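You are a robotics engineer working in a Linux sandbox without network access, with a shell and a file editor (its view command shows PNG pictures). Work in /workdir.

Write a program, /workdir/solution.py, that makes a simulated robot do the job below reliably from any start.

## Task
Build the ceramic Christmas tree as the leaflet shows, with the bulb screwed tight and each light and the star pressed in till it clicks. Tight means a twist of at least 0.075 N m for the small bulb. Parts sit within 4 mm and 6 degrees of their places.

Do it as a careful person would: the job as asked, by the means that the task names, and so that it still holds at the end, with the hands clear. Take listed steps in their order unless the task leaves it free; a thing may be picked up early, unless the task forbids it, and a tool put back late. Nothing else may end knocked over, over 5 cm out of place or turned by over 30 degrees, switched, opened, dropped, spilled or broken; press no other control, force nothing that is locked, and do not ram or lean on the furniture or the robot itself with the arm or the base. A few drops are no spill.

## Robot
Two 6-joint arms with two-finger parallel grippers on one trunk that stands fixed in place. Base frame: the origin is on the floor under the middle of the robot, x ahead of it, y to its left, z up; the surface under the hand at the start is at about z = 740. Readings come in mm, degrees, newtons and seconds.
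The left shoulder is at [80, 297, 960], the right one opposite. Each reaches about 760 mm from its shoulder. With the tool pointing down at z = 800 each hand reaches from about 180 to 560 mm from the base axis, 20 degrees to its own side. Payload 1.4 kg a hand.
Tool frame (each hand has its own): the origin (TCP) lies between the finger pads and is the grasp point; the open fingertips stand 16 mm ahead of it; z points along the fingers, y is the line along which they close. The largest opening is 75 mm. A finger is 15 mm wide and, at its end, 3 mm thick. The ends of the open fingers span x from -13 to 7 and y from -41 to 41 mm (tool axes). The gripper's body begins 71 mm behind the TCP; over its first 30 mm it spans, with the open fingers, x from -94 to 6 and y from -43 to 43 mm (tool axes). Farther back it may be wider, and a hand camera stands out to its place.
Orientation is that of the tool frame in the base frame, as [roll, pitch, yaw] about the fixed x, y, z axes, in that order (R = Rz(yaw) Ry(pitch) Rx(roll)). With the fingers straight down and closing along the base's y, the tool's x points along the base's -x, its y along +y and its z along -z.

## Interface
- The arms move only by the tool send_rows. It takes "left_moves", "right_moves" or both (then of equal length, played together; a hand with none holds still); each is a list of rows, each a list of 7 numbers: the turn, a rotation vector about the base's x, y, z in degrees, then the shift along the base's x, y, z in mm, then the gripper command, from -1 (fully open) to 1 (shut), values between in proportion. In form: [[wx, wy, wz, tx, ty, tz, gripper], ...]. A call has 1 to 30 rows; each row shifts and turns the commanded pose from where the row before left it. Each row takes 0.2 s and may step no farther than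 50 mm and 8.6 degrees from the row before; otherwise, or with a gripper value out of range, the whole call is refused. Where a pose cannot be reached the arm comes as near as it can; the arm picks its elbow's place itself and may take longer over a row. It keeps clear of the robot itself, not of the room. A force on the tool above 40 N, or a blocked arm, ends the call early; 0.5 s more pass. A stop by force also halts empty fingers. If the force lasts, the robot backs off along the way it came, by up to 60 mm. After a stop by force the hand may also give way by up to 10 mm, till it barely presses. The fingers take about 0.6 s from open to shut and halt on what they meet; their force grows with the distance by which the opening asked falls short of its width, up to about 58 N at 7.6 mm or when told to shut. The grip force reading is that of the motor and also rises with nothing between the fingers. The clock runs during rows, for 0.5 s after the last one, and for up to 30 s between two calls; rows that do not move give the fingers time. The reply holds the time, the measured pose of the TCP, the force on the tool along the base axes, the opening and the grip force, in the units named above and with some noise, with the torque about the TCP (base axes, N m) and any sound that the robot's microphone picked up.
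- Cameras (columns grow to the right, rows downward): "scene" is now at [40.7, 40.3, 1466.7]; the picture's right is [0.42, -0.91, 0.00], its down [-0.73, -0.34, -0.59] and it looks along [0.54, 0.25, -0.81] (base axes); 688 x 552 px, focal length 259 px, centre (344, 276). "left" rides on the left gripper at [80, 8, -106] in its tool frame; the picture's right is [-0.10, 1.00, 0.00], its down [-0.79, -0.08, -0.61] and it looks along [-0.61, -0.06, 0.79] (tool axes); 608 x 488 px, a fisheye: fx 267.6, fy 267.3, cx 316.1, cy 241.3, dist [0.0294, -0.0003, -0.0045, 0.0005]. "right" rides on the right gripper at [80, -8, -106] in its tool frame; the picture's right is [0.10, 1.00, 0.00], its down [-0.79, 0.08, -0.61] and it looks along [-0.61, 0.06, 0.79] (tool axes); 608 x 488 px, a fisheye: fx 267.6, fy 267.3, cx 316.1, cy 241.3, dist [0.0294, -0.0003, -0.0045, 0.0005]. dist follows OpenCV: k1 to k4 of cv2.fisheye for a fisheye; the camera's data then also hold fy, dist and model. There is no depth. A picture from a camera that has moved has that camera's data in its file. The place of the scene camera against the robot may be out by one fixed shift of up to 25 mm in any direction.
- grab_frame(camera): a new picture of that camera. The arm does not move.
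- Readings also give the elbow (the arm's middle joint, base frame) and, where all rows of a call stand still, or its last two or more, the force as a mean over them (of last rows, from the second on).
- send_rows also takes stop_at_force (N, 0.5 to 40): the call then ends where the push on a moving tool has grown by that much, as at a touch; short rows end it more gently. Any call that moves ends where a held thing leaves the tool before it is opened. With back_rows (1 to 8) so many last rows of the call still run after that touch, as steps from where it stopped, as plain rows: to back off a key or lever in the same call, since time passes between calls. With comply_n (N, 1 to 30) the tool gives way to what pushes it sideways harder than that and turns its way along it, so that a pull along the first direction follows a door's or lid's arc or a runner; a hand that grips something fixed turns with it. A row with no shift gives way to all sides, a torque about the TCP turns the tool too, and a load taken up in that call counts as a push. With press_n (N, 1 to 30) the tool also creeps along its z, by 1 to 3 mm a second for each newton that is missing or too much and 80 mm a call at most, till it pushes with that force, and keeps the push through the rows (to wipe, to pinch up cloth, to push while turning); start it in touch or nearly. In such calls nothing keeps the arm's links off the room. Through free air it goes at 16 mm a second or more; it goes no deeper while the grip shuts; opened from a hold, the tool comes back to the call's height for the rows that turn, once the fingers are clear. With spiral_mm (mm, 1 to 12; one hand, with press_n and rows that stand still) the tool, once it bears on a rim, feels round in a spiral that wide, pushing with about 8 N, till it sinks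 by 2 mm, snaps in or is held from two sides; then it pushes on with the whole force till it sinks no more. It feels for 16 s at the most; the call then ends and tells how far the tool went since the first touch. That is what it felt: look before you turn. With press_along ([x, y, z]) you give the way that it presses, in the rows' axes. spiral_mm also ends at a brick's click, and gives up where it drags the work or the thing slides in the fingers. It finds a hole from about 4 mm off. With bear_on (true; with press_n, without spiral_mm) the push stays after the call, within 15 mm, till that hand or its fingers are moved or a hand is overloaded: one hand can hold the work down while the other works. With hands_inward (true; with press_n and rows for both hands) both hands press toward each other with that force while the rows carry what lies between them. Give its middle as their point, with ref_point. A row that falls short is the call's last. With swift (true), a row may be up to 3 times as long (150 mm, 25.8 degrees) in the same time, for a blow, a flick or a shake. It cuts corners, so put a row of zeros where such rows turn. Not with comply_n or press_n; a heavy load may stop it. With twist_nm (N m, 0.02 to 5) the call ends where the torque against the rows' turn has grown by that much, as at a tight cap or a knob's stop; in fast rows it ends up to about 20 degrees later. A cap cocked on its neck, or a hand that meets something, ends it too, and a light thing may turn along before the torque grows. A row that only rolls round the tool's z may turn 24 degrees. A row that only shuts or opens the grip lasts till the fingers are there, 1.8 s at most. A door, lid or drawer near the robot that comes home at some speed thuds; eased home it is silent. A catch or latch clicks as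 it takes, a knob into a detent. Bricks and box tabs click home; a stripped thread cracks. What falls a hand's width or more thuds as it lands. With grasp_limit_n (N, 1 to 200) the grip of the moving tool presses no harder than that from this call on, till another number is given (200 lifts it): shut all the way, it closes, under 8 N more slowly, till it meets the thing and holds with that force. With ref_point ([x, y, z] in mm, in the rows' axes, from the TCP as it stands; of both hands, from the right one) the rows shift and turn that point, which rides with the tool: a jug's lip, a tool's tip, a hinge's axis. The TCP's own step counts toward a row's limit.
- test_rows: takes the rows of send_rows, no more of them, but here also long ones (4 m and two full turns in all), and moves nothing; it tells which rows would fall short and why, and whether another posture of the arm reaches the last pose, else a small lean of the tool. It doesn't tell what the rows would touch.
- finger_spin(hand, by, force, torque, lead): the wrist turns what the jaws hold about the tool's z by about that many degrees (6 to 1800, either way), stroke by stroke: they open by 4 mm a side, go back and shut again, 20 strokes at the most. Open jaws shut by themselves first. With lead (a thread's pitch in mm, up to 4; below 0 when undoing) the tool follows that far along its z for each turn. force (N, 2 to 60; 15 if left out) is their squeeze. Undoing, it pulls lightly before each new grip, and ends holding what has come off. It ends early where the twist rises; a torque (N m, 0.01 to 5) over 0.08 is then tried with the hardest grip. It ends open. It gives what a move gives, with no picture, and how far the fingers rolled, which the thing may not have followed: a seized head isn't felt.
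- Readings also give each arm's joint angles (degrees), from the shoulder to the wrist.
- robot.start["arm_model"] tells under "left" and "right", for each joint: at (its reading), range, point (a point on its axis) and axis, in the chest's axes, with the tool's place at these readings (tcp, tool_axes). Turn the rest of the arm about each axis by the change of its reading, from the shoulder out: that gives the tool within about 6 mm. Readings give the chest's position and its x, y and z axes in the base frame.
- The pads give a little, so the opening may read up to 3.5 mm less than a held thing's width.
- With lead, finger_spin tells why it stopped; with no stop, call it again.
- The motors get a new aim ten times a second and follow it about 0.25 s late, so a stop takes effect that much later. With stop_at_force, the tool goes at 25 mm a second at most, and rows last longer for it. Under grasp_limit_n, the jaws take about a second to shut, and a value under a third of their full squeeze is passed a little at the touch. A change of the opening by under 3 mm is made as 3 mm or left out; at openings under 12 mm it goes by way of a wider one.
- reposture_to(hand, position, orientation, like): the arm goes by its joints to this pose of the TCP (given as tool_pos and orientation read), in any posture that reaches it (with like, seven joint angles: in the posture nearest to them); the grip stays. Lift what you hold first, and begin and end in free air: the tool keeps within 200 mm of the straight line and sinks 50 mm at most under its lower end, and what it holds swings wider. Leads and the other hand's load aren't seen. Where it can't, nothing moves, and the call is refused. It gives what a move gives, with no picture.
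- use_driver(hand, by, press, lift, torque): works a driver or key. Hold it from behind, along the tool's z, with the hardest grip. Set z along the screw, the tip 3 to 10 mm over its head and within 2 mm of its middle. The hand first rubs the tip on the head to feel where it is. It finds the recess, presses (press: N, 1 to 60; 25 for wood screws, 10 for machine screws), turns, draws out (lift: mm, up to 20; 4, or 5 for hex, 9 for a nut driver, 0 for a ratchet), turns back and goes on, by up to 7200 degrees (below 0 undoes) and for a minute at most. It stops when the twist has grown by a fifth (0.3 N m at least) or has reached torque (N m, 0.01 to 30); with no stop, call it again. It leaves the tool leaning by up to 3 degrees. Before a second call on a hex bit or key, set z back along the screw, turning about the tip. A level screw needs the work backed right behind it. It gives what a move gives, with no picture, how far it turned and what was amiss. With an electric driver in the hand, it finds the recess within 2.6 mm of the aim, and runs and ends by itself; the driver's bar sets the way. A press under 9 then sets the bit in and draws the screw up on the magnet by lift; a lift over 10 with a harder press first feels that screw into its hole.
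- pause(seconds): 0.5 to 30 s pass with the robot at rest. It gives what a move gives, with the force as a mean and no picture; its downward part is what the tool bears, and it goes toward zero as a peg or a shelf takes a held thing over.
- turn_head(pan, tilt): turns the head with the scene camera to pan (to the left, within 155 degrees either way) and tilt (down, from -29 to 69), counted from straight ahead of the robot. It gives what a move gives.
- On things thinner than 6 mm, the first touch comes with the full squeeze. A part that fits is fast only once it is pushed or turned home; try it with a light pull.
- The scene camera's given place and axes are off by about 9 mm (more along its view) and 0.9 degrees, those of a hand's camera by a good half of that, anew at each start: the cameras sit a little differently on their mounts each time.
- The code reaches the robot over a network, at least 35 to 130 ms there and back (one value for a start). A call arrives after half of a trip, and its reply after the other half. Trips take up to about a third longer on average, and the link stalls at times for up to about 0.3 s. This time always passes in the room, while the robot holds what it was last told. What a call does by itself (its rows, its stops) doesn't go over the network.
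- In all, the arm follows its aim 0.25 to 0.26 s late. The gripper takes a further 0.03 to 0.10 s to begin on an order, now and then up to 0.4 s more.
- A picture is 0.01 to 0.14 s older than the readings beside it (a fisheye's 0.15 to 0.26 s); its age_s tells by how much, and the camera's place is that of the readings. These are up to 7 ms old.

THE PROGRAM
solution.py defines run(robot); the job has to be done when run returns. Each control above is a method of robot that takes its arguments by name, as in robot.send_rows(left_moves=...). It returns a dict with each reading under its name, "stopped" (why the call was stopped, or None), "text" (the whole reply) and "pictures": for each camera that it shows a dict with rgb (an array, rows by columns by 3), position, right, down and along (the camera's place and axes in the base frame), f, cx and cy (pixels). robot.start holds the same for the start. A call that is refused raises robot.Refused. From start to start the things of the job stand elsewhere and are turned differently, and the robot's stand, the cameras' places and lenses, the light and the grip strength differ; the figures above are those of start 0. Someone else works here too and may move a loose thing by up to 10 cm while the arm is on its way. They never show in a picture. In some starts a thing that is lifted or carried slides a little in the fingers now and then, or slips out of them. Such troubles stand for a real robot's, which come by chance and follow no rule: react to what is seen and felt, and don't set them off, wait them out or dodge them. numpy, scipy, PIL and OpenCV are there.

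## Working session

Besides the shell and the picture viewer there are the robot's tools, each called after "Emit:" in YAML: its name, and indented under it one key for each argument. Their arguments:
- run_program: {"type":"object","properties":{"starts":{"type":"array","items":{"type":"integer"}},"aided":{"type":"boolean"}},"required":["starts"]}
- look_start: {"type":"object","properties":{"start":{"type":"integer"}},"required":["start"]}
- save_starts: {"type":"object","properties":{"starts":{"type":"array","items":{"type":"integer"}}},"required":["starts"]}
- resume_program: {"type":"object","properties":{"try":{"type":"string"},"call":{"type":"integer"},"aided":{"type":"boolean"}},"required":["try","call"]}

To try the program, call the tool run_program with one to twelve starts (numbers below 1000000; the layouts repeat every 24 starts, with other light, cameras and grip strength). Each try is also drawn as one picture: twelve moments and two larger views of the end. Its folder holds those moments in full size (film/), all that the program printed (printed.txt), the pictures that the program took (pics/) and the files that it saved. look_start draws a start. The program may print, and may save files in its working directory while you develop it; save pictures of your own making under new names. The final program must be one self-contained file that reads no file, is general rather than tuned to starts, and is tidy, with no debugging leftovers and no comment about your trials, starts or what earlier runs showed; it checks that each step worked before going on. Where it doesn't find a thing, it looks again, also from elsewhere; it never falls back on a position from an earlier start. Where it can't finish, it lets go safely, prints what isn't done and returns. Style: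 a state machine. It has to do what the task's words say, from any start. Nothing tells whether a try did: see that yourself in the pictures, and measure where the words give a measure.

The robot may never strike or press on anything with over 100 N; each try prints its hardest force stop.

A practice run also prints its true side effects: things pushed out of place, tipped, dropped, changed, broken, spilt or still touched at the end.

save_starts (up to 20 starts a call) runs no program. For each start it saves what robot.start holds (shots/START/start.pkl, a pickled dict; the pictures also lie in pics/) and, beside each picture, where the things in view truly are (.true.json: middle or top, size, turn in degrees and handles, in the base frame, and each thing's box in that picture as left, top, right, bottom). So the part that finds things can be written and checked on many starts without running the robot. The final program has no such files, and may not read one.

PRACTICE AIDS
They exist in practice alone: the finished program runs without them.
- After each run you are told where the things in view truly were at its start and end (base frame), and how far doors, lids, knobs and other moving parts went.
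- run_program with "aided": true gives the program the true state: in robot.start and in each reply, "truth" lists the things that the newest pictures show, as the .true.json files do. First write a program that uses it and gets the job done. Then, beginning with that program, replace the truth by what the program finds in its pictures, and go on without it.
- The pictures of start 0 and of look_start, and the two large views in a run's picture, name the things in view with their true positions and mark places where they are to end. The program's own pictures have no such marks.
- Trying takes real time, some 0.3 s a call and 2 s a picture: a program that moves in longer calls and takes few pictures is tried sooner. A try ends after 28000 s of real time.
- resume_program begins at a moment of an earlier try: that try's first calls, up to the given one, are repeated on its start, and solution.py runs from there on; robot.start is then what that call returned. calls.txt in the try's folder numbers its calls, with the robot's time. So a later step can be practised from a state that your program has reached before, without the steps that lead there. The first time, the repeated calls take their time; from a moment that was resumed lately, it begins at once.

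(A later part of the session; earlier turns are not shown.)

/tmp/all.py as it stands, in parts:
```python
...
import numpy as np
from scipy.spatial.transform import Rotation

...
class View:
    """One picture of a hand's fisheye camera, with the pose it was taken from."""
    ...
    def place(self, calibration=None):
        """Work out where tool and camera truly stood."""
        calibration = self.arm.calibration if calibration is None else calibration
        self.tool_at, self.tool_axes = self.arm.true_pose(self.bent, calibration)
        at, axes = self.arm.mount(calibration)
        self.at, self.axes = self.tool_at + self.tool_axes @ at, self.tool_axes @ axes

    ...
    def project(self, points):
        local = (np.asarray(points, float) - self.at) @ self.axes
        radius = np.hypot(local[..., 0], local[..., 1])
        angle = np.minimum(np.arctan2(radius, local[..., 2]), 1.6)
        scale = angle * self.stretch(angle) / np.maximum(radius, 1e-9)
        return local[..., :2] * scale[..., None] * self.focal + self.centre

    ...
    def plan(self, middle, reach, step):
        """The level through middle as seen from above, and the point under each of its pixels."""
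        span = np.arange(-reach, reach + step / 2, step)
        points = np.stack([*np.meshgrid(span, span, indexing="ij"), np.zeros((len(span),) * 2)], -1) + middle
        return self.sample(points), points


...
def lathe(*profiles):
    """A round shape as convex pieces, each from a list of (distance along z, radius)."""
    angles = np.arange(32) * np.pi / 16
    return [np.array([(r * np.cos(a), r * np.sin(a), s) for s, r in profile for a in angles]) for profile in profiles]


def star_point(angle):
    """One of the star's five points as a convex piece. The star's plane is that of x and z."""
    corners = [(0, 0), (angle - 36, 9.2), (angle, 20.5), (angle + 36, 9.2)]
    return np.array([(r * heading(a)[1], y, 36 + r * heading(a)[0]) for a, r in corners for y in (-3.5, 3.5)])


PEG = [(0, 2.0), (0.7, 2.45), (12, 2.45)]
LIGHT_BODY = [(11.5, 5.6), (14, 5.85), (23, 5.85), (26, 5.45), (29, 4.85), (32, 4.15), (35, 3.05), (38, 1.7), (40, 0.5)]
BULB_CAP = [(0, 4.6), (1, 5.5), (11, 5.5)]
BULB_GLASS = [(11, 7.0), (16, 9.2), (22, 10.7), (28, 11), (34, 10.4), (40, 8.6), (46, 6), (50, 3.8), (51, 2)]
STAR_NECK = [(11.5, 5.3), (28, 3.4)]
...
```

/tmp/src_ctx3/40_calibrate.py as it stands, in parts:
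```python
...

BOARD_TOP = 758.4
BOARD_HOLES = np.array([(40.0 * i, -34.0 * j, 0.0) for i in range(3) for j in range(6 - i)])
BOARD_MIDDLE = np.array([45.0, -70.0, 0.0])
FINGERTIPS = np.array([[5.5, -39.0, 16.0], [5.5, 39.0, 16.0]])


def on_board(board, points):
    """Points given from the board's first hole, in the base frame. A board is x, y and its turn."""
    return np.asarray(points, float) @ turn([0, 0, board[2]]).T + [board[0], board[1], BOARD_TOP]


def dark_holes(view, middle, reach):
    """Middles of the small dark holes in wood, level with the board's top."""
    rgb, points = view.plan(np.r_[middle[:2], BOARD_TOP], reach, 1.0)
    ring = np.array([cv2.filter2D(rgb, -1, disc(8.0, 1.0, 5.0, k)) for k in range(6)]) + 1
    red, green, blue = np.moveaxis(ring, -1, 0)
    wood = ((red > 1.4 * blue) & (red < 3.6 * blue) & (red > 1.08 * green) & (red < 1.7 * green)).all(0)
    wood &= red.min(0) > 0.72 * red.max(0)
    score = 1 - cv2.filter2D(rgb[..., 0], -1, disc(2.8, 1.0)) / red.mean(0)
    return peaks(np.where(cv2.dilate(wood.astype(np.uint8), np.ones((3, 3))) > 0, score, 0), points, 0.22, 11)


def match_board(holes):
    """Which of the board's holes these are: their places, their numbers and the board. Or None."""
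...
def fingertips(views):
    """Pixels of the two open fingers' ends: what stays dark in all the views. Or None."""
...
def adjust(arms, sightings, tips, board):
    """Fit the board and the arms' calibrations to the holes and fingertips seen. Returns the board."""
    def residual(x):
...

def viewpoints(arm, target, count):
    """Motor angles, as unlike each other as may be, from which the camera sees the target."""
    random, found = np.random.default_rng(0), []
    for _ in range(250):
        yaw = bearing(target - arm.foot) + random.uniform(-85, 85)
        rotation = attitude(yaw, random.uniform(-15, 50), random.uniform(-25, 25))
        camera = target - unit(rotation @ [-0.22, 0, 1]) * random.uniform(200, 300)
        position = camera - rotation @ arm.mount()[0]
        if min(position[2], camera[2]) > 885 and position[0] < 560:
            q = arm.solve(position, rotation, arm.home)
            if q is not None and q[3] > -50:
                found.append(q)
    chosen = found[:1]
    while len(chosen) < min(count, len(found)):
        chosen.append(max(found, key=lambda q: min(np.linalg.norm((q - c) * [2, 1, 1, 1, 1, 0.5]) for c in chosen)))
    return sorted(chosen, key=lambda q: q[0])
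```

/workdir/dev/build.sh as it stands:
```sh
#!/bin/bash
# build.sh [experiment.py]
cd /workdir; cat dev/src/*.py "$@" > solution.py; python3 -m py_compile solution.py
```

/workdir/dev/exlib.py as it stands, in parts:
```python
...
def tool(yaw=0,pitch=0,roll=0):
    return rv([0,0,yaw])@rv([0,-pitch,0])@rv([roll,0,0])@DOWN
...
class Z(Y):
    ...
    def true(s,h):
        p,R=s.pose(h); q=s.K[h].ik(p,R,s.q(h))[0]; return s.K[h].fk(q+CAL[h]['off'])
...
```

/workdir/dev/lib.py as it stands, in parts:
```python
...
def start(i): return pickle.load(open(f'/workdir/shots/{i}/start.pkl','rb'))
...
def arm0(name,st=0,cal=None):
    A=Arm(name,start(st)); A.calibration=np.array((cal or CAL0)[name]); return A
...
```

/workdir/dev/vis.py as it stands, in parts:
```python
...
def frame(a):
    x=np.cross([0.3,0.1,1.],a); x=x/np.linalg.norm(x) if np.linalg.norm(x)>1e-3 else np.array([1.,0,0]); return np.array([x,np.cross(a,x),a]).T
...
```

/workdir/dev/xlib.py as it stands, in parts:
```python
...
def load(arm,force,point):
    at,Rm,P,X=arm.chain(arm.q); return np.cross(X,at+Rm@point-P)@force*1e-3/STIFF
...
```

View /tmp/m.png

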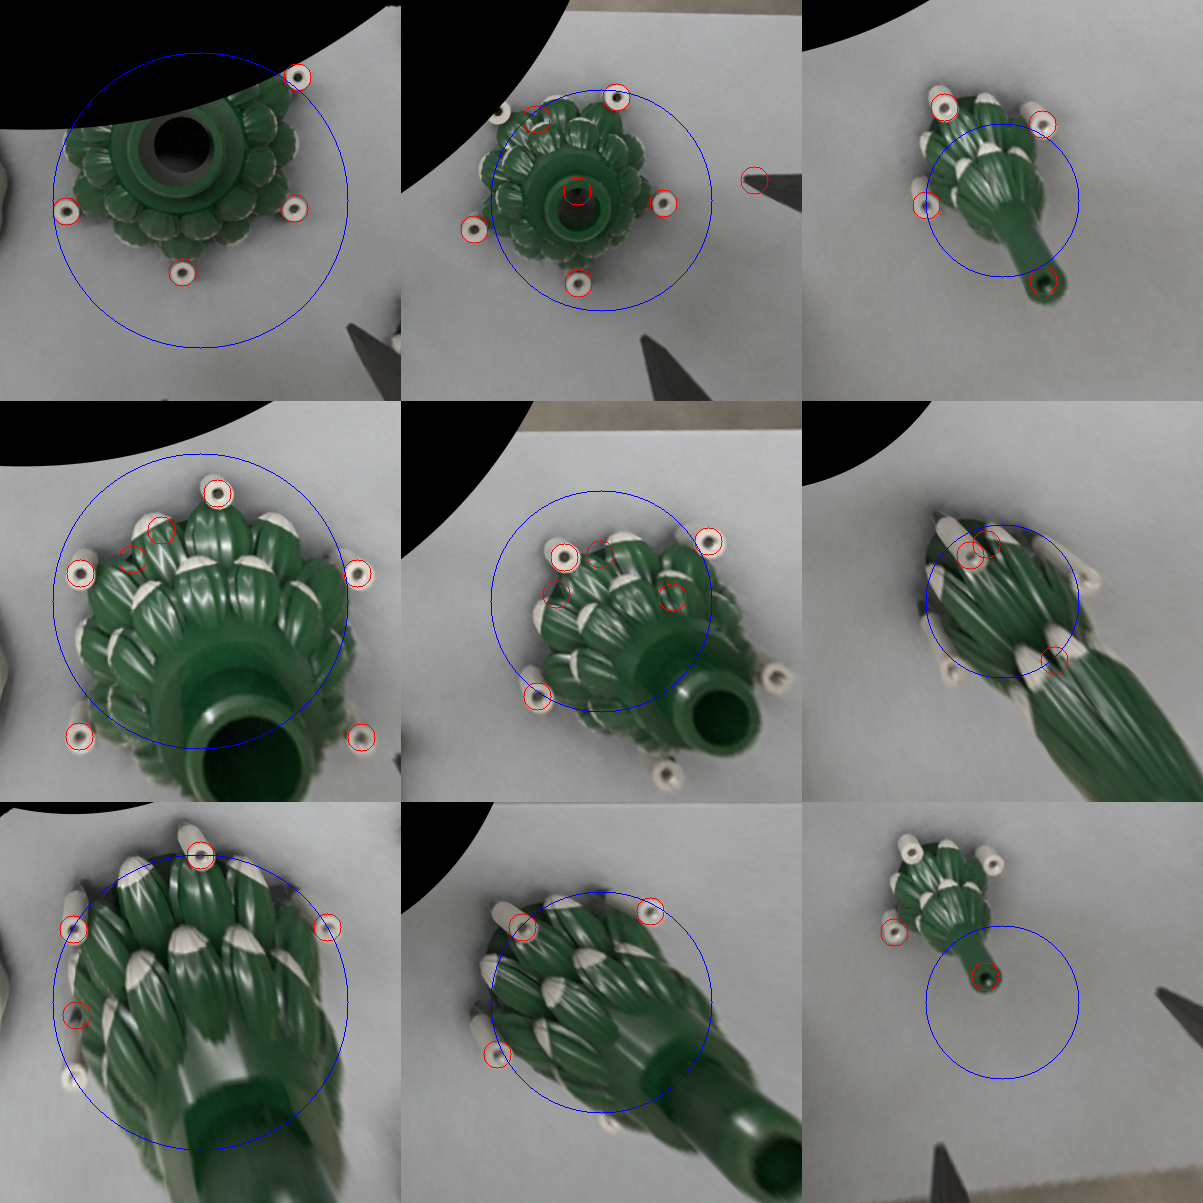

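```bash
cd /workdir/dev; cat > src/10_geometry.py <<'E'
import heapq
import itertools

import cv2
import numpy as np
from scipy.spatial.transform import Rotation

# ---------------------------------------------------------------- geometry

UP = np.array([0.0, 0.0, 1.0])
TABLE = 740.0


def turn(vector):
    """Rotation matrix of a rotation vector in degrees."""
    return cv2.Rodrigues(np.radians(np.asarray(vector, float)))[0]


def turn_of(matrix):
    """Rotation vector, in degrees, of a rotation matrix."""
    return Rotation.from_matrix(matrix).as_rotvec(degrees=True)


def unit(v):
    v = np.asarray(v, float)
    return v / np.linalg.norm(v, axis=-1, keepdims=True)


def cross(a, b):
    return np.array([a[1] * b[2] - a[2] * b[1], a[2] * b[0] - a[0] * b[2], a[0] * b[1] - a[1] * b[0]])


def heading(degrees):
    return np.array([np.cos(np.radians(degrees)), np.sin(np.radians(degrees)), 0.0])


def bearing(v):
    return float(np.degrees(np.arctan2(v[1], v[0])))


def apart(a, b):
    """Distance between two places as seen from above."""
    return float(np.hypot(a[0] - b[0], a[1] - b[1]))


def wrap(angle, period=360.0):
    return (angle + period / 2) % period - period / 2


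def either_way(*sizes):
    return [0] + [sign * size for size in sizes for sign in (1, -1)]


def frame_along(axis):
    """Some rotation whose z is the given axis."""
    axis = unit(axis)
    x = unit(cross(np.eye(3)[np.argmin(np.abs(axis))], axis))
    return np.array([x, cross(axis, x), axis]).T


def attitude(yaw, pitch=0.0, roll=0.0):
    """Tool rotation: fingers down, leaned toward the heading yaw by pitch, the camera trailing."""
    return turn([0, 0, yaw]) @ turn([0, -pitch, 0]) @ turn([roll, 0, 0]) @ np.diag([-1.0, 1.0, -1.0])


def least_squares(residual, x, step, rounds=5):
    """Gauss-Newton with forward differences of the given steps."""
    x = np.array(x, float)
    for _ in range(rounds):
        r = residual(x)
        jac = np.array([residual(x + e) - r for e in np.diag(step)]).T
        x = x - step * np.linalg.lstsq(jac, r, rcond=None)[0]
    return x, residual(x)
E
cat > src/20_arm.py <<'E'


# ---------------------------------------------------------------- arms

JOINTS = [0, 1, 3, 4, 5, 6]
DEAD_BAND = np.array([0.05, 0.2, 0.15, 0.45, 0.45, 0.45])  # degrees by which friction holds each joint back
PLAY = np.array([0.07, 0.0, 0.0, 0.03, 0.09, 0.08])  # degrees of backlash behind each motor
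STIFFNESS = np.array([6.5, 6.5, 6.5, 0.21, 0.18, 0.18])  # N m a degree between aim and motor
SAG = np.array([0.0, 0.045, 0.0, 0.42, 1.1, 0.0])  # degrees a N m between motor and link, under the arm's weight
YIELD = np.array([0.02, 0.02, 0.02, 0.85, 1.5, 0.0])  # the same under a load on the tool
# Calibration: joint offsets, camera shift and turn on its mount, shift and lean of the arm's foot.
SPREAD = np.array([2.5, 2.5, 2.5, 2.5, 2.5, 2.5, 6, 6, 6, 1.5, 1.5, 1.5, 10, 10, 5, 1, 1])
PAD = np.array([0.0, 0.0, 10.0])


def balls(*chains):
    """Balls as rows of x, y, z and radius, from chains given by their first ball, last ball and count."""
    return np.concatenate([np.linspace(first, last, count) for first, last, count in chains])


FINGER = balls(((5, 1.5, 15, 1.5), (-5, 1.5, 15, 1.5), 3),
               ((5, 1, 7, 1), (5, 1, -70, 1), 9), ((5, 4, 7, 1), (5, 21, -65, 1), 9),
               ((-11, 1, 8, 1), (-92, 1, -68, 1), 13), ((-11, 3.5, 8, 1), (-92, 12, -68, 1), 13),
               ((-8, 6, -15, 5), (-30, 10, -60, 10), 4), ((-45, 7, -50, 7), (-65, 7, -65, 7), 2))
HAND = balls(((-10, -38, -85, 14), (-10, 38, -85, 14), 5), ((-78, -38, -85, 14), (-78, 38, -85, 14), 5),
             ((-44, 0, -105, 42), (-44, 0, -240, 48), 5), ((-10, 0, -115, 6), (65, 0, -113, 10), 7))


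class Arm:
    """Kinematics of one arm, both as its motors read it and as it truly stands."""

    def __init__(self, name, start):
        self.name, self.side = name, 1 if name == "left" else -1
        model, chest = start["arm_model"][name], np.array(start["chest position"], float)
        self.home = np.array(model["at"], float)[JOINTS]
        self.limits = np.array(model["range"], float)[JOINTS]
        self.points = np.array(model["point"], float)[JOINTS] + chest
        self.axes = unit(np.array(model["axis"], float)[JOINTS])
        self.tcp = np.array(model["tcp"], float) + chest
        self.tool = Rotation.from_matrix(np.array(model["tool_axes"]).T).as_matrix()
        self.foot = self.points[0]
        self.calibration, self.gains = np.zeros(17), None
        self.q, self.drift, self.grip = self.home.copy(), np.zeros(6), -1.0
        self.lag = {1: DEAD_BAND.copy(), -1: -DEAD_BAND}
        self.read(start)
        self.aim = self.q.copy()
        self.let_go()
        position, rotation = self.forward(self.q)
        picture = start["pictures"][name]
        self.lens_at = rotation.T @ (np.array(picture["position"]) - position)
        self.lens_axes = rotation.T @ picture_axes(picture)

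    def chain(self, q):
        rotation, shift, points, axes = np.eye(3), np.zeros(3), [], []
        for point, axis, angle in zip(self.points, self.axes, q - self.home):
            points.append(rotation @ point + shift)
            axes.append(rotation @ axis)
            step = turn(axis * angle)
            shift = shift + rotation @ (point - step @ point)
            rotation = rotation @ step
        return rotation @ self.tcp + shift, rotation @ self.tool, np.array(points), np.array(axes)

    def forward(self, q):
        return self.chain(q)[:2]

    def inverse(self, position, rotation, q):
        """Joint angles near q for a pose as read, and what is left of the error."""
        q, weight, left = np.array(q, float), np.array([1, 1, 1, 4, 4, 4.0]), []
        for _ in range(30):
            at, facing, points, axes = self.chain(q)
            miss = cv2.Rodrigues(rotation @ facing.T)[0][:, 0]
            error = np.r_[position - at, np.degrees(miss)] * weight
            left.append(np.linalg.norm(error))
            if left[-1] < 0.01 or (len(left) > 8 and left[-1] > 0.9 * left[-4]):
                break
            jac = np.vstack([np.radians(np.cross(axes, at - points).T), axes.T]) * weight[:, None]
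            step = np.linalg.solve(jac.T @ jac + 0.01 * np.eye(6), jac.T @ error)
            q = np.clip(q + step * min(1, 25 / np.abs(step).max()), *self.limits.T)
        return q, left[-1]

    def read(self, reply):
        """Take new readings, and from their change the side on which each joint's play lies."""
        self.force = np.array(reply[self.name + "_ft_force"], float)
        self.gap = float(reply[self.name + "_finger_gap"])
        rotation = Rotation.from_euler("xyz", reply[self.name + "_orientation"], degrees=True).as_matrix()
        rough = np.array(reply[self.name + "_joint angles"], float)[JOINTS]
        q = self.inverse(np.array(reply[self.name + "_tool_pos"], float), rotation, rough)[0]
        self.drift = np.clip(self.drift + np.where(np.abs(q - self.q) > 0.08, q - self.q, 0) / 0.12, -1, 1)
        self.q = q

    def torques(self, q, force, point=PAD):
        """What each joint has to give for a point of the tool to exert a force."""
        at, facing, points, axes = self.chain(q)
        return np.cross(axes, at + facing @ point - points) @ force / 1000

    def bend(self, q, drift):
        """How far the links lie from the motors under their weight and that of the load, and by their play."""
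        at, facing, points, axes = self.chain(q)
        centres = np.vstack([(points[1:5] + points[2:6]) / 2, at + facing @ [-38, 0, -105], at + facing @ PAD])
        weights = np.array([11.8, 8.8, 4.4, 3.9, 6.9, self.weight]) / 1000
        torque = np.zeros(6)
        for i in (1, 3, 4):
            torque[i] = axes[i] @ cross(UP, weights[i - 1:] @ (centres[i - 1:] - points[i]))
        return SAG * torque - PLAY * drift

    def true_pose(self, bent, calibration):
        position, rotation = self.forward(bent + calibration[:6])
        lean = turn([calibration[15], calibration[16], 0])
        return self.foot + lean @ (position - self.foot) + calibration[12:15], lean @ rotation

    def pose(self, q=None):
        """True pose of the tool, now or at the given motor angles."""
        drift = self.drift if q is None else 0.0
        q = self.q if q is None else q
        return self.true_pose(q + self.bend(q, drift), self.calibration)

    def where(self, point):
        """True place of a point of the tool."""
        position, rotation = self.pose()
        return position + rotation @ point

    def mount(self, calibration=None):
        """True place and axes of the camera in the tool frame."""
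        c = self.calibration if calibration is None else calibration
        return self.lens_at + c[6:9], turn(c[9:12]) @ self.lens_axes

    def solve(self, position, rotation, seed=None, spare=1.0):
        """Motor angles for a true pose, or None where it lies out of reach."""
        c = self.calibration
        lean = turn([c[15], c[16], 0]).T
        position = self.foot + lean @ (np.asarray(position, float) - c[12:15] - self.foot)
        bent, error = self.inverse(position, lean @ rotation, self.home if seed is None else seed)
        q = bent - c[:6]
        if error > 0.3 or np.any(q < self.limits[:, 0] + spare) or np.any(q > self.limits[:, 1] - spare):
            return None
        return q - self.bend(q, 0.0)

    def hand(self, position, rotation, gap):
        """Balls that cover the hand at a pose."""
        finger = FINGER + [0, gap / 2, 0, 0]
        return placed(np.vstack([finger, finger * [1, -1, 1, 1], HAND, [*self.lens_at, 14]]), position, rotation)

    def body(self, q, gap=None):
        """Balls that cover the forearm, the hand and its load."""
        points = self.chain(q)[2] + self.calibration[12:15]
        forearm = balls(((*points[2], 50), (*points[3], 45), 6))
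        pose = self.pose(q)
        return np.vstack([self.hand(*pose, self.gap if gap is None else gap), forearm, placed(self.bulk, *pose)])

    def take_up(self, thing, weight=0.0):
        """Note that the hand holds a thing, and how that lies in it."""
        position, rotation = self.pose()
        self.held, self.weight = thing, weight
        self.held_at, self.held_axes = rotation.T @ (thing.foot - position), rotation.T @ thing.axes
        self.bulk = placed(thing.bulk(), self.held_at, self.held_axes)

    def let_go(self):
        self.held, self.weight, self.bulk = None, 0.0, np.zeros((0, 4))


def placed(rows, position, rotation):
    return np.c_[rows[:, :3] @ rotation.T + position, rows[:, 3]]


def picture_axes(picture):
    return Rotation.from_matrix(np.array([picture["right"], picture["down"], picture["along"]]).T).as_matrix()
E
cat > src/28_things.py <<'E'


# ---------------------------------------------------------------- things

BOARD_TOP = 758.4
BOARD_HOLES = np.array([(40.0 * i, -34.0 * j, 0.0) for i in range(3) for j in range(6 - i)])
BOARD_MIDDLE, BOARD_HALF = np.array([55.0, -84.0, 0.0]), np.array([85.0, 105.0])
STAR_HOLE = np.array([120.0, -34.0, 0.0])
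PEG_LENGTH, MOUTH = 11.5, 24.5
COLOURS = ("red", "yellow", "blue")


def on_board(board, points):
    """Points given from the board's first hole, in the base frame. A board is x, y and its turn."""
    return np.asarray(points, float) @ turn([0, 0, board[2]]).T + [board[0], board[1], BOARD_TOP]


def level_at(board, place, inset=0.0):
    """Height of what a thing lies on at a place: the board or the table."""
    local = (place - on_board(board, BOARD_MIDDLE)) @ turn([0, 0, board[2]])
    return BOARD_TOP if np.all(np.abs(local[:2]) < BOARD_HALF - inset) else TABLE


class Piece:
    """A light, the bulb or the star: the end of its peg or cap, and its axes, z toward its tip."""

    def __init__(self, kind, foot, axes):
        self.kind, self.foot, self.axes, self.quality = kind, np.array(foot, float), axes, 0.0
        self.shape, self.end, self.length, self.radius, self.waist, self.droop = FORMS.get(kind, FORMS["light"])
        self.colour = {"bulb": "cream", "star": "yellow"}.get(kind, kind)

    @classmethod
    def laid(cls, kind, middle, yaw, level):
        """A piece that lies on a level with its tip toward yaw."""
        piece = cls(kind, middle, np.eye(3))
        piece.axes = turn([0, 0, yaw]) @ turn([0, 90 + piece.droop, 0])
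        piece.foot = np.r_[middle[:2], level + piece.radius] - piece.waist * piece.axes[:, 2]
        return piece

    @property
    def middle(self):
        return self.foot + self.waist * self.axes[:, 2]

    @property
    def lying(self):
        return self.axes[2, 2] < 0.5

    @property
    def yaw(self):
        return bearing(self.axes[:, 2 if self.lying else 0])

    def bulk(self):
        """Balls that cover it, in its own axes."""
        if self.kind == "star":
            return balls(((0, 0, 3, 3), (0, 0, 52, 5), 7), ((-16, 0, 41, 5), (16, 0, 41, 5), 5),
                         ((-10, 0, 23, 5), (10, 0, 23, 5), 2))
        return balls(((0, 0, 2, self.radius / 2), (0, 0, self.waist - 5, self.radius), 4),
                     ((0, 0, self.waist, self.radius), (0, 0, self.length - 3, self.radius / 2), 5))


# Shape, shape of the lower end, length, radius, where the fingers take it, and how far its tip hangs when it lies.
FORMS = {"light": (lathe(PEG, LIGHT_BODY), lathe(PEG, LIGHT_BODY[:3]), 40.0, 5.85, 19.5, 0.0),
         "bulb": (lathe(BULB_GLASS), lathe(BULB_CAP), 51.0, 11.0, 26.0, 4.0),
         "star": (lathe(STAR_NECK) + [star_point(72 * k) for k in range(5)], lathe(PEG, STAR_NECK),
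                  56.5, 3.5, 33.0, 0.0)}


class Tier:
    """The base or a tier of the tree: the middle of its foot and its axes, x toward its first socket."""

    def __init__(self, kind, colour, count, ring, height, collar, shoulder, seat, weight):
        self.kind, self.colour, self.count, self.ring = kind, colour, count, ring
        self.height, self.collar, self.shoulder, self.seat, self.weight = height, collar, shoulder, seat, weight
        self.foot, self.axes, self.stacked, self.filled = None, np.eye(3), False, []

    @property
    def yaw(self):
        return bearing(self.axes[:, 0])

    @property
    def neck(self):
        """Where the fingers take it."""
        return self.foot + UP * (self.height - (5 if self.collar > 10 else 9))

    def mouths(self):
        """Mouths of the sockets, in its own axes."""
        return np.array([self.ring * heading(360 * k / self.count) + MOUTH * UP for k in range(self.count)])

    def fittings(self):
        """Balls that cover the sockets and the lights in them, in its own axes."""
        rows = [[*(mouth + rise * UP), radius] for k, mouth in enumerate(self.mouths())
                for rise, radius in [(-6, 9)] + [(4, 6), (12, 6), (19, 5), (25, 3.5)] * (k in self.filled)]
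        return np.array(rows).reshape(-1, 4)

    def bulk(self):
        rim = [[*((self.ring - 18) * heading(a) + 12 * UP), 12] for a in range(0, 360, 20)]
        return np.vstack([rim, [0, 0, 15, 15], self.fittings()])

    def distance(self, points):
        """About how far points lie from its body and collar."""
        r, z = np.hypot(*(points - self.foot)[:, :2].T), points[:, 2] - self.foot[2]
        wide, narrow, low, high = self.ring - 6, self.shoulder, 24, self.height - (13 if self.collar > 10 else 22)
        slope = ((r - wide) * (high - low) + (z - low) * (wide - narrow)) / np.hypot(high - low, wide - narrow)
        body = np.maximum(np.maximum(r - wide, z - high), slope)
        return np.maximum(np.minimum(body, np.maximum(r - self.collar, z - self.height)), -z)


class Scene:
    """What is known to stand on the table."""

    def __init__(self):
        self.board, self.leaflet, self.pieces, self.surveyed = None, None, [], False
        self.base = Tier("base", None, 0, 78.0, 47.0, 27.0, 52.0, TABLE, 10.0)
        self.tiers = [Tier("large tier", "red", 6, 89.0, 72.0, 25.0, 39.0, 775.0, 4.3),
                      Tier("middle tier", "yellow", 5, 67.0, 66.0, 17.0, 31.0, 833.0, 2.5),
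                      Tier("small tier", "blue", 4, 46.5, 82.0, 8.0, 14.0, 885.0, 1.5)]
        self.bulb = self.star = None

    def obstacles(self, *without):
        things = [t for t in [self.base, *self.tiers, *self.pieces, self.bulb, self.star]
                  if t is not None and t.foot is not None and t not in without]
        boxes = [TRUNK] + [self.leaflet] * (self.leaflet is not None)
        if not self.surveyed:
            return Obstacles(things, boxes + [UNSEEN])
        return Obstacles(things, boxes + [(on_board(self.board, BOARD_MIDDLE), self.board[2], BOARD_HALF)])


# Boxes that stand on the floor: the middle of the top, the turn and half the sides.
TRUNK = (np.array([0.0, 0.0, 925.0]), 0.0, np.array([135.0, 350.0]))
UNSEEN = (np.array([500.0, 200.0, 825.0]), 0.0, np.array([400.0, 700.0]))


class Obstacles:
    """Things to keep clear of."""

    def __init__(self, things, boxes, extra=np.zeros((0, 4))):
        self.things, self.boxes, self.extra = things, boxes, extra
        self.tiers = [t for t in things if isinstance(t, Tier)]
        self.balls = np.vstack([extra] + [placed(t.fittings() if t in self.tiers else t.bulk(), t.foot, t.axes)
                                          for t in things])

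    def plus(self, extra):
        return Obstacles(self.things, self.boxes, np.vstack([self.extra, extra]))

    def room(self, body):
        """The least distance between the given balls and anything else."""
        points = body[:, :3]
        distance = points[:, 2] - TABLE
        for top, yaw, half in self.boxes:
            local = (points - top) @ turn([0, 0, yaw])
            beyond = np.c_[np.abs(local[:, :2]) - half, local[:, 2]]
            outside = np.linalg.norm(np.maximum(beyond, 0), axis=1)
            distance = np.minimum(distance, outside + np.minimum(beyond.max(1), 0))
        for tier in self.tiers:
            distance = np.minimum(distance, tier.distance(points))
        return min((distance - body[:, 3]).min(), between(body, self.balls))


def between(first, second):
    """The least distance between two sets of balls."""
    return (cdist(first[:, :3], second[:, :3]) - first[:, 3:] - second[:, 3]).min(initial=1000.0)
E
sed -i 's/^from scipy.spatial.transform import Rotation/from scipy.spatial.distance import cdist\nfrom scipy.spatial.transform import Rotation/' src/10_geometry.py
cat > src/30_rig.py <<'E'


# ---------------------------------------------------------------- motion

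class Trouble(Exception):
    """A step went wrong in a way that a new attempt may mend."""


class Rig:
    """Both arms and their cameras, driven in true coordinates and clear of what the scene holds."""

    def __init__(self, robot, scene):
        self.robot, self.scene, self.clicked = robot, scene, False
        self.left, self.right = Arm("left", robot.start), Arm("right", robot.start)
        self.arms = (self.left, self.right)

    def other(self, arm):
        return self.right if arm is self.left else self.left

    def call(self, control, **arguments):
        """Use one of the robot's controls and take in the reply."""
        try:
            reply = getattr(self.robot, control)(**arguments)
        except self.robot.Refused as refusal:
            raise Trouble(f"{control} was refused: {refusal}")
        if "left_tool_pos" in reply:
            for arm in self.arms:
                arm.read(reply)
        self.clicked |= any("heard" in line and ("snap" in line or "click" in line)
                            for line in reply["text"].splitlines())
        return reply

    def look(self, arm):
        return View(self.call("grab_frame", camera=arm.name)["pictures"][arm.name], arm)

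    def play(self, arm, aims, still=2, **options):
        """Lead the arm's aim through joint angles, one row each."""
        poses = [arm.forward(q) for q in [arm.aim, *aims]]
        rows = [[*map(float, turn_of(b[1] @ a[1].T)), *map(float, b[0] - a[0]), arm.grip]
                for a, b in zip(poses, poses[1:] + poses[-1:] * still)]
        for first in range(0, len(rows), 30):
            stopped = self.call("send_rows", **{arm.name + "_moves": rows[first:first + 30]}, **options)["stopped"]
            if stopped:
                arm.aim = arm.q.copy()
                raise Trouble(f"the {arm.name} arm was stopped: {stopped}")
        arm.aim = np.array([arm.aim, *aims][-1])

    @staticmethod
    def steps(arm, a, b, speed, ease=1.0):
        """Joint angles from a to b, in steps of at most speed mm that shrink toward the end with an ease over 1."""
        count = 1
        while True:
            path = [b + (a - b) * (1 - k / count) ** ease for k in range(count + 1)]
            poses = [arm.forward(q) for q in path]
            worst = max(max(np.linalg.norm(u[0] - v[0]) / speed,
                            np.linalg.norm(turn_of(u[1] @ v[1].T)) / min(8.0, speed / 3))
                        for u, v in zip(poses, poses[1:]))
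            if worst <= 1:
                return path[1:]
            count = max(count + 1, int(count * worst))

    def lead(self, arm, angles, sides, speed, still=2, ease=1.0):
        """Bring the motors through the given angles, aiming past each by its lag to that side and for the load."""
        aims = [arm.aim]
        for k, (q, side) in enumerate(zip(angles, sides)):
            goal = q + np.where(side > 0, arm.lag[1], arm.lag[-1]) * np.abs(side)
            goal += arm.torques(q, arm.weight * UP) / STIFFNESS
            aims += self.steps(arm, aims[-1], goal, speed, ease if k == len(angles) - 1 else 1.0)
        self.play(arm, aims[1:], still)

    def follow(self, arm, angles, speed, still=2, ease=1.0):
        sides = [np.clip((b - a) / DEAD_BAND, -1, 1) for a, b in zip([arm.q, *angles], angles)]
        self.lead(arm, angles, sides, speed, still, ease)

    @staticmethod
    def track(arm, poses, q):
        """Motor angles along true poses that follow each other closely."""
        angles = []
        for position, rotation in poses:
            q = arm.solve(position, rotation, q)
            if q is None:
                raise Trouble(f"a pose lies out of the {arm.name} arm's reach")
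            angles.append(q)
        return angles

    def shift(self, arm, by, speed=12.0):
        """Move the tool along a straight line."""
        position, rotation = arm.pose()
        shares = np.linspace(0, 1, 2 + int(np.linalg.norm(by) / 15))[1:]
        self.follow(arm, self.track(arm, [(position + k * np.array(by), rotation) for k in shares], arm.q), speed, 1)

    def descend(self, arm, position, rotation, drop, speed=8.0, free=True):
        """Come straight down on a pose. Each joint arrives from the same side every time, which makes it exact.

        Where the tool ends in free air, what it falls short by is learnt as the joints' lag.
        """
        heights = np.linspace(drop, 0, 2 + int(drop / 15))
        angles = self.track(arm, [(position + h * UP, rotation) for h in heights], arm.q)
        side = np.where(angles[-1] - angles[-2] < -0.5 * DEAD_BAND, -1, 1)
        angles = [angles[0] - 1.5 * side * DEAD_BAND, *angles]
        self.lead(arm, angles, [-side] + [side] * len(heights), speed, 3)
        if free:
            for way, lag in arm.lag.items():
                lag += np.where(side == way, np.clip(angles[-1] - arm.q, -1, 1), 0)

    def sink(self, arm, depth, speed=3.0):
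        """Go on straight down after a descent, with the lag as it is."""
        position, rotation = arm.pose(arm.q)
        high, low = self.track(arm, [(position, rotation), (position - depth * UP, rotation)], arm.q)
        self.play(arm, self.steps(arm, arm.aim, arm.aim + low - high, speed))

    def press(self, arm, force, point, rotation, speed=10.0):
        """Bear down on a point of the tool with a force, and right the tool toward a rotation meanwhile."""
        at, facing, points, axes = arm.chain(arm.q)
        wanted, given = arm.torques(arm.q, -force * UP, point), (arm.aim - arm.q) * STIFFNESS
        error = turn_of(rotation @ arm.pose(arm.q - YIELD * given)[1].T)
        jac = np.vstack([np.radians(np.cross(axes, at + facing @ point - points).T), axes.T])
        righting = np.linalg.solve(jac.T @ jac + 1e-3 * np.eye(6), jac.T @ np.r_[0, 0, 0, 0.8 * error])
        goal = arm.q + wanted / STIFFNESS + YIELD * (wanted - given) + np.clip(righting, -4, 4)
        self.play(arm, self.steps(arm, arm.aim, goal, speed), 1)

    def jaws(self, arm, gap, force=200.0):
        """Open or shut the fingers to a gap, pressing no harder than force. Returns the gap reached."""
        arm.grip = float(np.clip(1 - gap / 37.5, -1, 1))
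        self.play(arm, [], 4, grasp_limit_n=force)
        return arm.gap

    def route(self, arm, goal, obstacles):
        """Joint angles by way of which the arm comes clear to a goal, or None."""
        nodes = [arm.q, goal]
        for q in nodes[:2]:
            position, rotation = arm.pose(q)
            inward = unit(np.r_[(arm.foot - position)[:2], 0])
            nodes += [arm.solve(position + up * UP + back * inward, rotation, q)
                      for up, back in ((50, 0), (40, 60), (130, 20), (110, 130), (230, 90))]
            nodes.append(np.r_[q[0], self.rest(arm)[1:]])
        nodes = [q for q in nodes if q is not None]
        bodies = [arm.body(q) for q in nodes]
        rooms = [obstacles.room(body) for body in bodies[:2]]

        def length(a, b):
            return np.linalg.norm((a - b)[:, :3], axis=1).max()

        def clear(i, j):
            for share in np.linspace(1, 0, 2 + int(length(bodies[i], bodies[j]) / 15), endpoint=False):
                body = arm.body(nodes[i] + share * (nodes[j] - nodes[i]))
                needed = min(25, *[room - 3 + 0.1 * length(body, end) for room, end in zip(rooms, bodies)])
                if obstacles.room(body) < needed:
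                    return False
            return True

        queue, reached = [(0.0, 0.0, [0])], set()
        while queue:
            _, cost, path = heapq.heappop(queue)
            if path[-1] in reached or (len(path) > 1 and not clear(*path[-2:])):
                continue
            if path[-1] == 1:
                return [nodes[k] for k in path[1:]]
            reached.add(path[-1])
            for k in set(range(len(nodes))) - reached:
                further = cost + 20 + length(bodies[path[-1]], bodies[k])
                heapq.heappush(queue, (further + length(bodies[k], bodies[1]), further, path + [k]))
        return None

    @staticmethod
    def rest(arm):
        """Motor angles at which the arm is out of the other's way."""
        yaw = 35 * arm.side
        return arm.solve(np.r_[arm.foot[:2], 1010] + 250 * heading(yaw), attitude(yaw, 15))

    def park(self, arm):
        self.go(arm, self.rest(arm), insist=False)

    def make_way(self, arm, angles):
        """Park the other arm if it stands where this one is to be."""
        other = self.other(arm)
        if min(between(arm.body(q), other.body(other.q)) for q in angles) < 30:
            self.park(other)

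    def go(self, arm, goal, insist=True):
        """Travel to the given motor angles. To insist is to park the other arm where that is needed."""
        other = self.other(arm)
        obstacles = self.scene.obstacles(arm.held, other.held if insist else None)
        if insist:
            self.make_way(arm, [goal])
        path = self.route(arm, goal, obstacles.plus(other.body(other.q)))
        if path is None and insist:
            self.park(other)
            path = self.route(arm, goal, obstacles.plus(other.body(other.q)))
        if path is None:
            raise Trouble(f"the {arm.name} arm finds no clear way")
        self.follow(arm, path, 30.0 if arm.weight else 45.0, 3, ease=1.6)

    def vantages(self, arm, target, distances, yaws=either_way(25, 50, 80), pitches=(15, 30, 0, 45)):
        """Motor angles at which the camera has a free view of a target below the fingers."""
        obstacles = self.scene.obstacles(arm.held)
        for distance, yaw, pitch in itertools.product(distances, yaws, pitches):
            rotation = attitude(bearing(target - arm.foot) + yaw, pitch)
            camera = target - distance * unit(rotation @ [-0.22, 0, 1])
            q = arm.solve(camera - rotation @ arm.mount()[0], rotation, spare=4)
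            if q is not None and obstacles.room(arm.body(q)) > 25:
                if obstacles.room(balls(((*camera, 0), (*(target + 70 * unit(camera - target)), 0), 15))) > 0:
                    yield q

    def view(self, arm, target, distances, **choice):
        """A picture of a target, or None where no vantage is free."""
        for q in self.vantages(arm, np.asarray(target, float), distances, **choice):
            self.go(arm, q)
            return self.look(arm)
        return None
E
python3 - <<'E'
s=open('/workdir/dev/src/40_calibrate.py').read()
a=s.index('BOARD_TOP ='); b=s.index('def dark_holes')
s=s[:a]+'''FINGERTIPS = np.array([[5.5, -39.0, 16.0], [5.5, 39.0, 16.0]])


def wooden(rgb):
    red, green, blue = np.moveaxis(rgb, -1, 0)
    return (red > 1.4 * blue) & (red < 3.6 * blue) & (red > 1.08 * green) & (red < 1.7 * green)


def rough_board(view):
    """Middle of the largest stretch of wood on the table, or None."""
    rgb, points = view.plan(np.array([500.0, -20.0, BOARD_TOP]), 340, 4)
    _, labels, stats, _ = cv2.connectedComponentsWithStats(wooden(rgb).astype(np.uint8))
    areas = stats[1:, cv2.CC_STAT_AREA] * 16
    return points[labels == 1 + areas.argmax()].mean(0) if areas.max(initial=0) > 12000 else None


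'''+s[b:]
s=s.replace('''    red, green, blue = np.moveaxis(ring, -1, 0)
    wood = ((red > 1.4 * blue) & (red < 3.6 * blue) & (red > 1.08 * green) & (red < 1.7 * green)).all(0)
    wood &= red.min(0) > 0.72 * red.max(0)
''','''    red = ring[..., 0]
    wood = wooden(ring).all(0) & (red.min(0) > 0.72 * red.max(0))
''')
a=s.index('def viewpoints')
s=s[:a]+'''def viewpoints(arm, target, count):
    """Motor angles, as unlike each other as may be, from which the camera sees the target."""
    random, found = np.random.default_rng(0), []
    for _ in range(250):
        yaw = bearing(target - arm.foot) + random.uniform(-85, 85)
        rotation = attitude(yaw, random.uniform(-15, 50), random.uniform(-25, 25))
        camera = target - unit(rotation @ [-0.22, 0, 1]) * random.uniform(200, 300)
        position = camera - rotation @ arm.mount()[0]
        if min(position[2], camera[2]) > 885 and position[0] < 540:
            q = arm.solve(position, rotation, spare=3)
            if q is not None and q[3] > -50:
                found.append(q)
    chosen = found[:1]
    while len(chosen) < min(count, len(found)):
        chosen.append(max(found, key=lambda q: min(np.linalg.norm((q - c) * [2, 1, 1, 1, 1, 0.5]) for c in chosen)))
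    return sorted(chosen, key=lambda q: q[0])


def calibrate(arms, views):
    """Calibrate arms and cameras from pictures of the board. Returns the board and the mean error in pixels."""
    sightings, board = [], None
    for view, middle in views:
        match = match_board(dark_holes(view, middle, 190))
        if match is not None:
            sightings.append((view, view.project(match[0]), match[1]))
            board = match[2]
    if any(sum(view.arm is arm for view, _, _ in sightings) < 3 for arm in arms):
        raise Trouble("the board's holes are not seen well enough")
    tips = [(own[0], fingertips(own)) for own in ([view for view, _ in views if view.arm is arm] for arm in arms)]
    board, errors = adjust(arms, sightings, [], board)
    for known in ([], [tip for tip in tips if tip[1] is not None]):
        sightings = []
        for view, _ in views:
            view.place()
            holes = dark_holes(view, on_board(board, BOARD_MIDDLE), 130)
            distance = cdist(holes, on_board(board, BOARD_HOLES))
            near = distance.min(1) < 4
            if near.sum() > 4:
                sightings.append((view, view.project(holes[near]), distance.argmin(1)[near]))
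        board, errors = adjust(arms, sightings, known, board)
    if len(sightings) < 0.7 * len(views):
        raise Trouble("the pictures of the board disagree")
    return board, np.abs(errors).mean()
'''
open('/workdir/dev/src/40_calibrate.py','w').write(s)
E
python3 -c "
from lib import *
A=arm0('left'); print(A.limits.T); print(Rig.rest(A)); B=arm0('right'); print(Rig.rest(B))
import time; t=time.time(); 
for i in range(100): A.body(A.home)
print(time.time()-t)
t=time.time()
for i in range(100): A.solve([900,300,800],attitude(0,20))
print(time.time()-t)
t=time.time()
for i in range(100): q=A.solve([400,200,800],attitude(50,20))
print(time.time()-t,q)
"; cat ../runs/020_start0/calls.txt | tail -5; grep -n "grab_frame" -A0 ../runs/020_start0/calls.txt | tail -1; python3 -c "
import pickle
L=pickle.load(open('/workdir/runs/020_start0/log.pkl','rb'))
print([e['r']['text'] for e in L if 'r' in e and 'snap' in e['r']['text']])"
```

```text
[[-148.  -88.    2.  -88.    2. -118.]
 [ 173.  118.  175.   88.  178.  118.]]
[-31.84  -5.61 103.02  71.73  91.98   3.12]
[-34.13  -6.31 103.25  69.96  89.4    2.15]
0.04151320457458496
0.24628210067749023
0.1789534091949463 [ 18.25  29.57 109.98  36.84 108.7   67.28]
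156 152.9 s send_rows
157 154.1 s send_rows
158 154.2 s grab_frame
159 155.4 s send_rows
160 155.5 s grab_frame
160:160 155.5 s grab_frame
["time_s: 144.1\nleft_tool_pos: [460.9, 245.6, 841.4]\nleft_orientation: [-178.2, 21.9, 143.4]\nleft_ft_force: [-3.1, 0.9, 25.0]\nleft_wrist_torque: [-0.03, -0.05, -0.02]\nleft_finger_gap: 49.4\nleft_finger_force: 57.6\nleft_joint angles: [5.5, 27.0, 0.0, 103.4, 31.5, 77.3, -29.4]\nleft_elbow: [198.9, 286.9, 1194.9]\nright_tool_pos: [404.7, 154.0, 809.1]\nright_orientation: [175.8, 50.7, -129.8]\nright_ft_force: [0.9, 2.7, 12.5]\nright_wrist_torque: [0.17, -0.14, 0.0]\nright_finger_gap: 10.3\nright_finger_force: 57.9\nright_joint angles: [51.9, 45.6, 0.0, 94.5, -10.9, 87.1, 1.1]\nright_elbow: [189.2, -136.0, 1144.9]\nright joints allow a turn about the tool's z of: [120.0, -120.0]\nchest position: [-0.5, -0.1, 960.0]\nchest axes: [[1.0, 0.0, 0.0006], [0.0, 1.0, 0.0002], [-0.0006, -0.0002, 1.0]]\nhead pan, tilt: [24.9, 53.8]\nheard: snap"]
```

```bash
cd /workdir/dev; python3 - <<'E'
import json,glob
names=set()
for i in range(24):
    T=[]
    for f in glob.glob(f'/workdir/shots/{i}/pics/*.true.json'):
        d=json.load(open(f)); T+=d['things'] if isinstance(d,dict) else d
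    names|={t['name'] for t in T}
    b=[t for t in T if 'base' in t['name']][0]; l=[t for t in T if 'lea' in t['name'] or 'card' in t['name']]
    print(i,b['centre'][:2],[(t['centre'],t['size'],t['yaw']) for t in l[:1]])
print(names)
E
head -5 ../runs/015_start0/calls.txt; ls ../runs/015_start0/pics | head -8
```

```text
0 [464.0, 243.0] []
1 [463.0, 249.0] []
2 [592.0, 217.0] []
3 [482.0, 148.0] []
4 [491.0, 341.0] []
5 [450.0, 200.0] []
6 [500.0, 250.0] []
7 [451.0, 162.0] []
8 [572.0, 138.0] []
9 [494.0, 106.0] []
10 [398.0, 202.0] []
11 [412.0, 139.0] []
12 [539.0, 193.0] []
13 [516.0, 288.0] []
14 [437.0, 229.0] []
15 [550.0, 150.0] []
16 [443.0, 216.0] []
17 [480.0, 290.0] []
18 [457.0, 144.0] []
19 [470.0, 94.0] []
20 [450.0, 200.0] []
21 [495.0, 89.0] []
22 [546.0, 315.0] []
23 [499.0, 110.0] []
{'blue peg light', 'small tree tier', 'small bulb', 'tree base', 'red peg light', 'large tree tier', 'yellow peg light', 'middle tree tier'}
1 1.8 s send_rows
2 3.6 s send_rows
3 5.2 s send_rows
4 5.3 s grab_frame
5 7.8 s send_rows
000_left.json
000_left.png
000_right.json
000_right.png
000_scene.json
000_scene.png
005_right.json
005_right.png
```

```bash
cd /workdir/dev; cat > src/60_builder.py <<'E'


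# ---------------------------------------------------------------- the job

class Builder:
    """The job as a state machine: each state does one step, checks it and names the next state."""

    def __init__(self, robot):
        self.scene = Scene()
        self.rig = Rig(robot, self.scene)
        self.left, self.right = self.rig.arms

    def calibrate(self):
        """Let each camera see the board's holes from many sides, to learn how arm and camera truly stand."""
        rig, views = self.rig, []
        for arm in rig.arms:
            arm.calibration = np.zeros(17)
            rig.jaws(arm, 75)
            rig.park(arm)
        for arm in rig.arms:
            for guess in ([450, 0], [450, -120], [450, 120], [330, 0], [560, 0]):
                view = rig.view(arm, [*guess, BOARD_TOP], (340, 300), pitches=(20, 35, 45))
                middle = rough_board(view) if view else None
                if middle is not None:
                    break
            else:
                raise Trouble("the board is not to be seen")
            for q in viewpoints(arm, middle, 9):
                rig.go(arm, q)
                views.append((rig.look(arm), middle))
            rig.park(arm)
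        self.scene.board, error = calibrate(rig.arms, views)
        if error > 1.5:
            raise Trouble("the pictures of the board disagree")
        return "survey"

    def survey(self):
        rig = self.rig
        for arm, row in ((self.right, (-250, 0)), (self.left, (230, 480, 700))):
            for y in row:
                rig.view(arm, [350, y, TABLE], (330, 290), pitches=(10, 20, 30))
            for y in row[::-1]:
                rig.view(arm, [620, y, TABLE], (330, 360), pitches=(25, 35, 45))
            rig.park(arm)
        return None
E
cat > tail.py <<'E'


import pickle, time, traceback, base64
np.set_printoptions(precision=1,suppress=True,linewidth=170)
class Counter:
    def __init__(s,robot,n): s.r=robot; s.n=n; s.Refused=robot.Refused; s.start=robot.start; s.last=robot.start
    def __getattr__(s,k):
        f=getattr(s.r,k)
        def g(**a):
            s.n+=1; r=f(**a); s.last=r
            if r.get('truth'): TRUTH[:]=r['truth'] if isinstance(r['truth'],list) else r['truth'].get('things',[])
            t=[l for l in r['text'].split('\n') if not l.startswith(('left_','right_','chest','head','time_s','left joints','right joints','stopped in','stops so far','taken'))]
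            if t: say('   TEXT',' | '.join(t)[:260])
            return r
        return g
TRUTH=[]; VIEWS=[]; LINES=[]; BOX={}
def say(*a,loud=False):
    line='%4d '%BOX['c'].n+' '.join(str(np.round(x,1)) if isinstance(x,(float,np.floating)) else str(x) for x in a); LINES.append(line)
    if loud: print(line)
_look=Rig.look
def look(s,arm):
    v=_look(s,arm); VIEWS.append(dict(n=BOX['c'].n+1,arm=arm.name,bent=v.bent,cal=arm.calibration.copy(),gains=arm.gains,truth=list(TRUTH),state=BOX.get('state'))); return v
Rig.look=look
def freeze(b):
    r=b.rig.robot; b.rig.robot=None; s=pickle.dumps(b); b.rig.robot=r; return s
def run(robot):
    state='calibrate'; BOX['c']=c=Counter(robot,RESUME[0] if 'RESUME' in globals() else 0); t0=time.time(); STATES={}
    if 'RESUME' in globals():
        import io
        class U(pickle.Unpickler):
            def find_class(s,m,n): return globals()[n] if n in('Builder','Rig','Arm','Scene','Tier','Piece','Grip','View','Obstacles') else super().find_class(m,n)
        b=U(io.BytesIO(base64.b64decode(RESUME[2]))).load(); b.rig.robot=c; state=RESUME[1]
    else: b=Builder(c)
    BOX['b']=b
    try:
        while state:
            BOX['state']=state
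            try: STATES[c.n]=(state,freeze(b))
            except Exception as e: say('freeze',e)
            say('==',state,'t',c.last.get('time_s'),'real',round(time.time()-t0))
            if 'STOP' in globals() and STOP(b,state): break
            state=b.step(state) if hasattr(b,'step') else getattr(b,state)()
    except Exception: say(traceback.format_exc()[-1200:],loud=True)
    finally:
        STATES['end']=(state,freeze(b)); say('end',state,'real',round(time.time()-t0),loud=True)
        pickle.dump(dict(views=VIEWS,states=STATES),open('log.pkl','wb')); open('log.txt','w').write('\n'.join(LINES)+'\n')
for _c in (Builder,Rig,Arm,Scene,Tier,Piece,View,Obstacles):
    import sys,types
    _m=sys.modules.setdefault('sol',types.ModuleType('sol')); setattr(_m,_c.__name__,_c); _c.__module__='sol'
E
cat > d.sh <<'E'
#!/bin/bash
# d.sh [extra.py ...] : development build
cd /workdir; dev/build.sh dev/tail.py "$@"
E
chmod +x d.sh; ./d.sh
```

```text
(no output)
```

Emit:
run_program:
  starts: [0]
  aided: true

```text
start 0: the program ran to its end; ended at 7 s after 4 calls; force stops 0; side effects: none; picture: runs/025_start0/film.png
truly, at the start (base frame, mm): tree base middle [464.0, 243.0, 763.0], turned -87.0 degrees; large tree tier middle [435.0, 441.0, 776.0], turned -180.0 degrees; middle tree tier middle [317.0, 671.0, 773.0], turned 151.0 degrees; small tree tier middle [595.0, 642.0, 781.0], turned -55.0 degrees; small bulb middle [274.0, -16.0, 751.0], turned -138.0 degrees; red peg light middle [292.0, -171.0, 746.0], turned -46.0 degrees; red peg light middle [588.0, -11.0, 746.0], turned -21.0 degrees; red peg light middle [282.0, 133.0, 746.0], turned -61.0 degrees; red peg light middle [391.0, 132.0, 746.0], turned -155.0 degrees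; red peg light middle [507.0, -215.0, 746.0], turned 58.0 degrees; yellow peg light middle [264.0, 220.0, 746.0], turned -22.0 degrees; yellow peg light middle [577.0, 218.0, 746.0], turned -156.0 degrees; yellow peg light middle [478.0, 112.0, 746.0], turned 149.0 degrees; yellow peg light middle [368.0, -179.0, 746.0], turned 52.0 degrees; yellow peg light middle [543.0, 124.0, 746.0], turned -164.0 degrees; blue peg light middle [340.0, 228.0, 746.0], turned -150.0 degrees
truly, at the end (base frame, mm): tree base middle [464.0, 243.0, 763.0], turned -87.0 degrees; large tree tier middle [435.0, 441.0, 776.0], turned -180.0 degrees; middle tree tier middle [317.0, 671.0, 773.0], turned 151.0 degrees; small tree tier middle [595.0, 642.0, 781.0], turned -55.0 degrees; small bulb middle [274.0, -16.0, 751.0], turned -138.0 degrees; red peg light middle [292.0, -171.0, 746.0], turned -46.0 degrees; red peg light middle [588.0, -11.0, 746.0], turned -21.0 degrees; red peg light middle [658.0, -122.0, 746.0], turned -170.0 degrees; red peg light middle [282.0, 133.0, 746.0], turned -61.0 degrees; red peg light middle [391.0, 132.0, 746.0], turned -155.0 degrees; red peg light middle [507.0, -215.0, 746.0], turned 58.0 degrees; yellow peg light middle [264.0, 220.0, 746.0], turned -22.0 degrees; yellow peg light middle [577.0, 218.0, 746.0], turned -156.0 degrees; yellow peg light middle [478.0, 112.0, 746.0], turned 149.0 degrees; yellow peg light middle [368.0, -179.0, 746.0], turned 52.0 degrees; yellow peg light middle [543.0, 124.0, 746.0], turned -164.0 degrees
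   4 Traceback (most recent call last):
  File "solution.py", line 1054, in run
    state=b.step(state) if hasattr(b,'step') else getattr(b,state)()
                                                  ~~~~~~~~~~~~~~~~^^
  File "solution.py", line 994, in calibrate
    raise Trouble("the board is not to be seen")
<run_path>.Trouble: the board is not to be seen

   4 end calibrate real 6
```

```bash
cd /workdir/dev; python3 - <<'E'
s=open('src/30_rig.py').read()
s=s.replace('''        obstacles = self.scene.obstacles(arm.held)
        for distance''','''        obstacles = self.scene.obstacles(arm.held)
        screens = Obstacles(obstacles.things, [])
        for distance''').replace("if obstacles.room(balls(((*camera","if screens.room(balls(((*camera")
open('src/30_rig.py','w').write(s)
E
./d.sh
```

```text
(no output)
```

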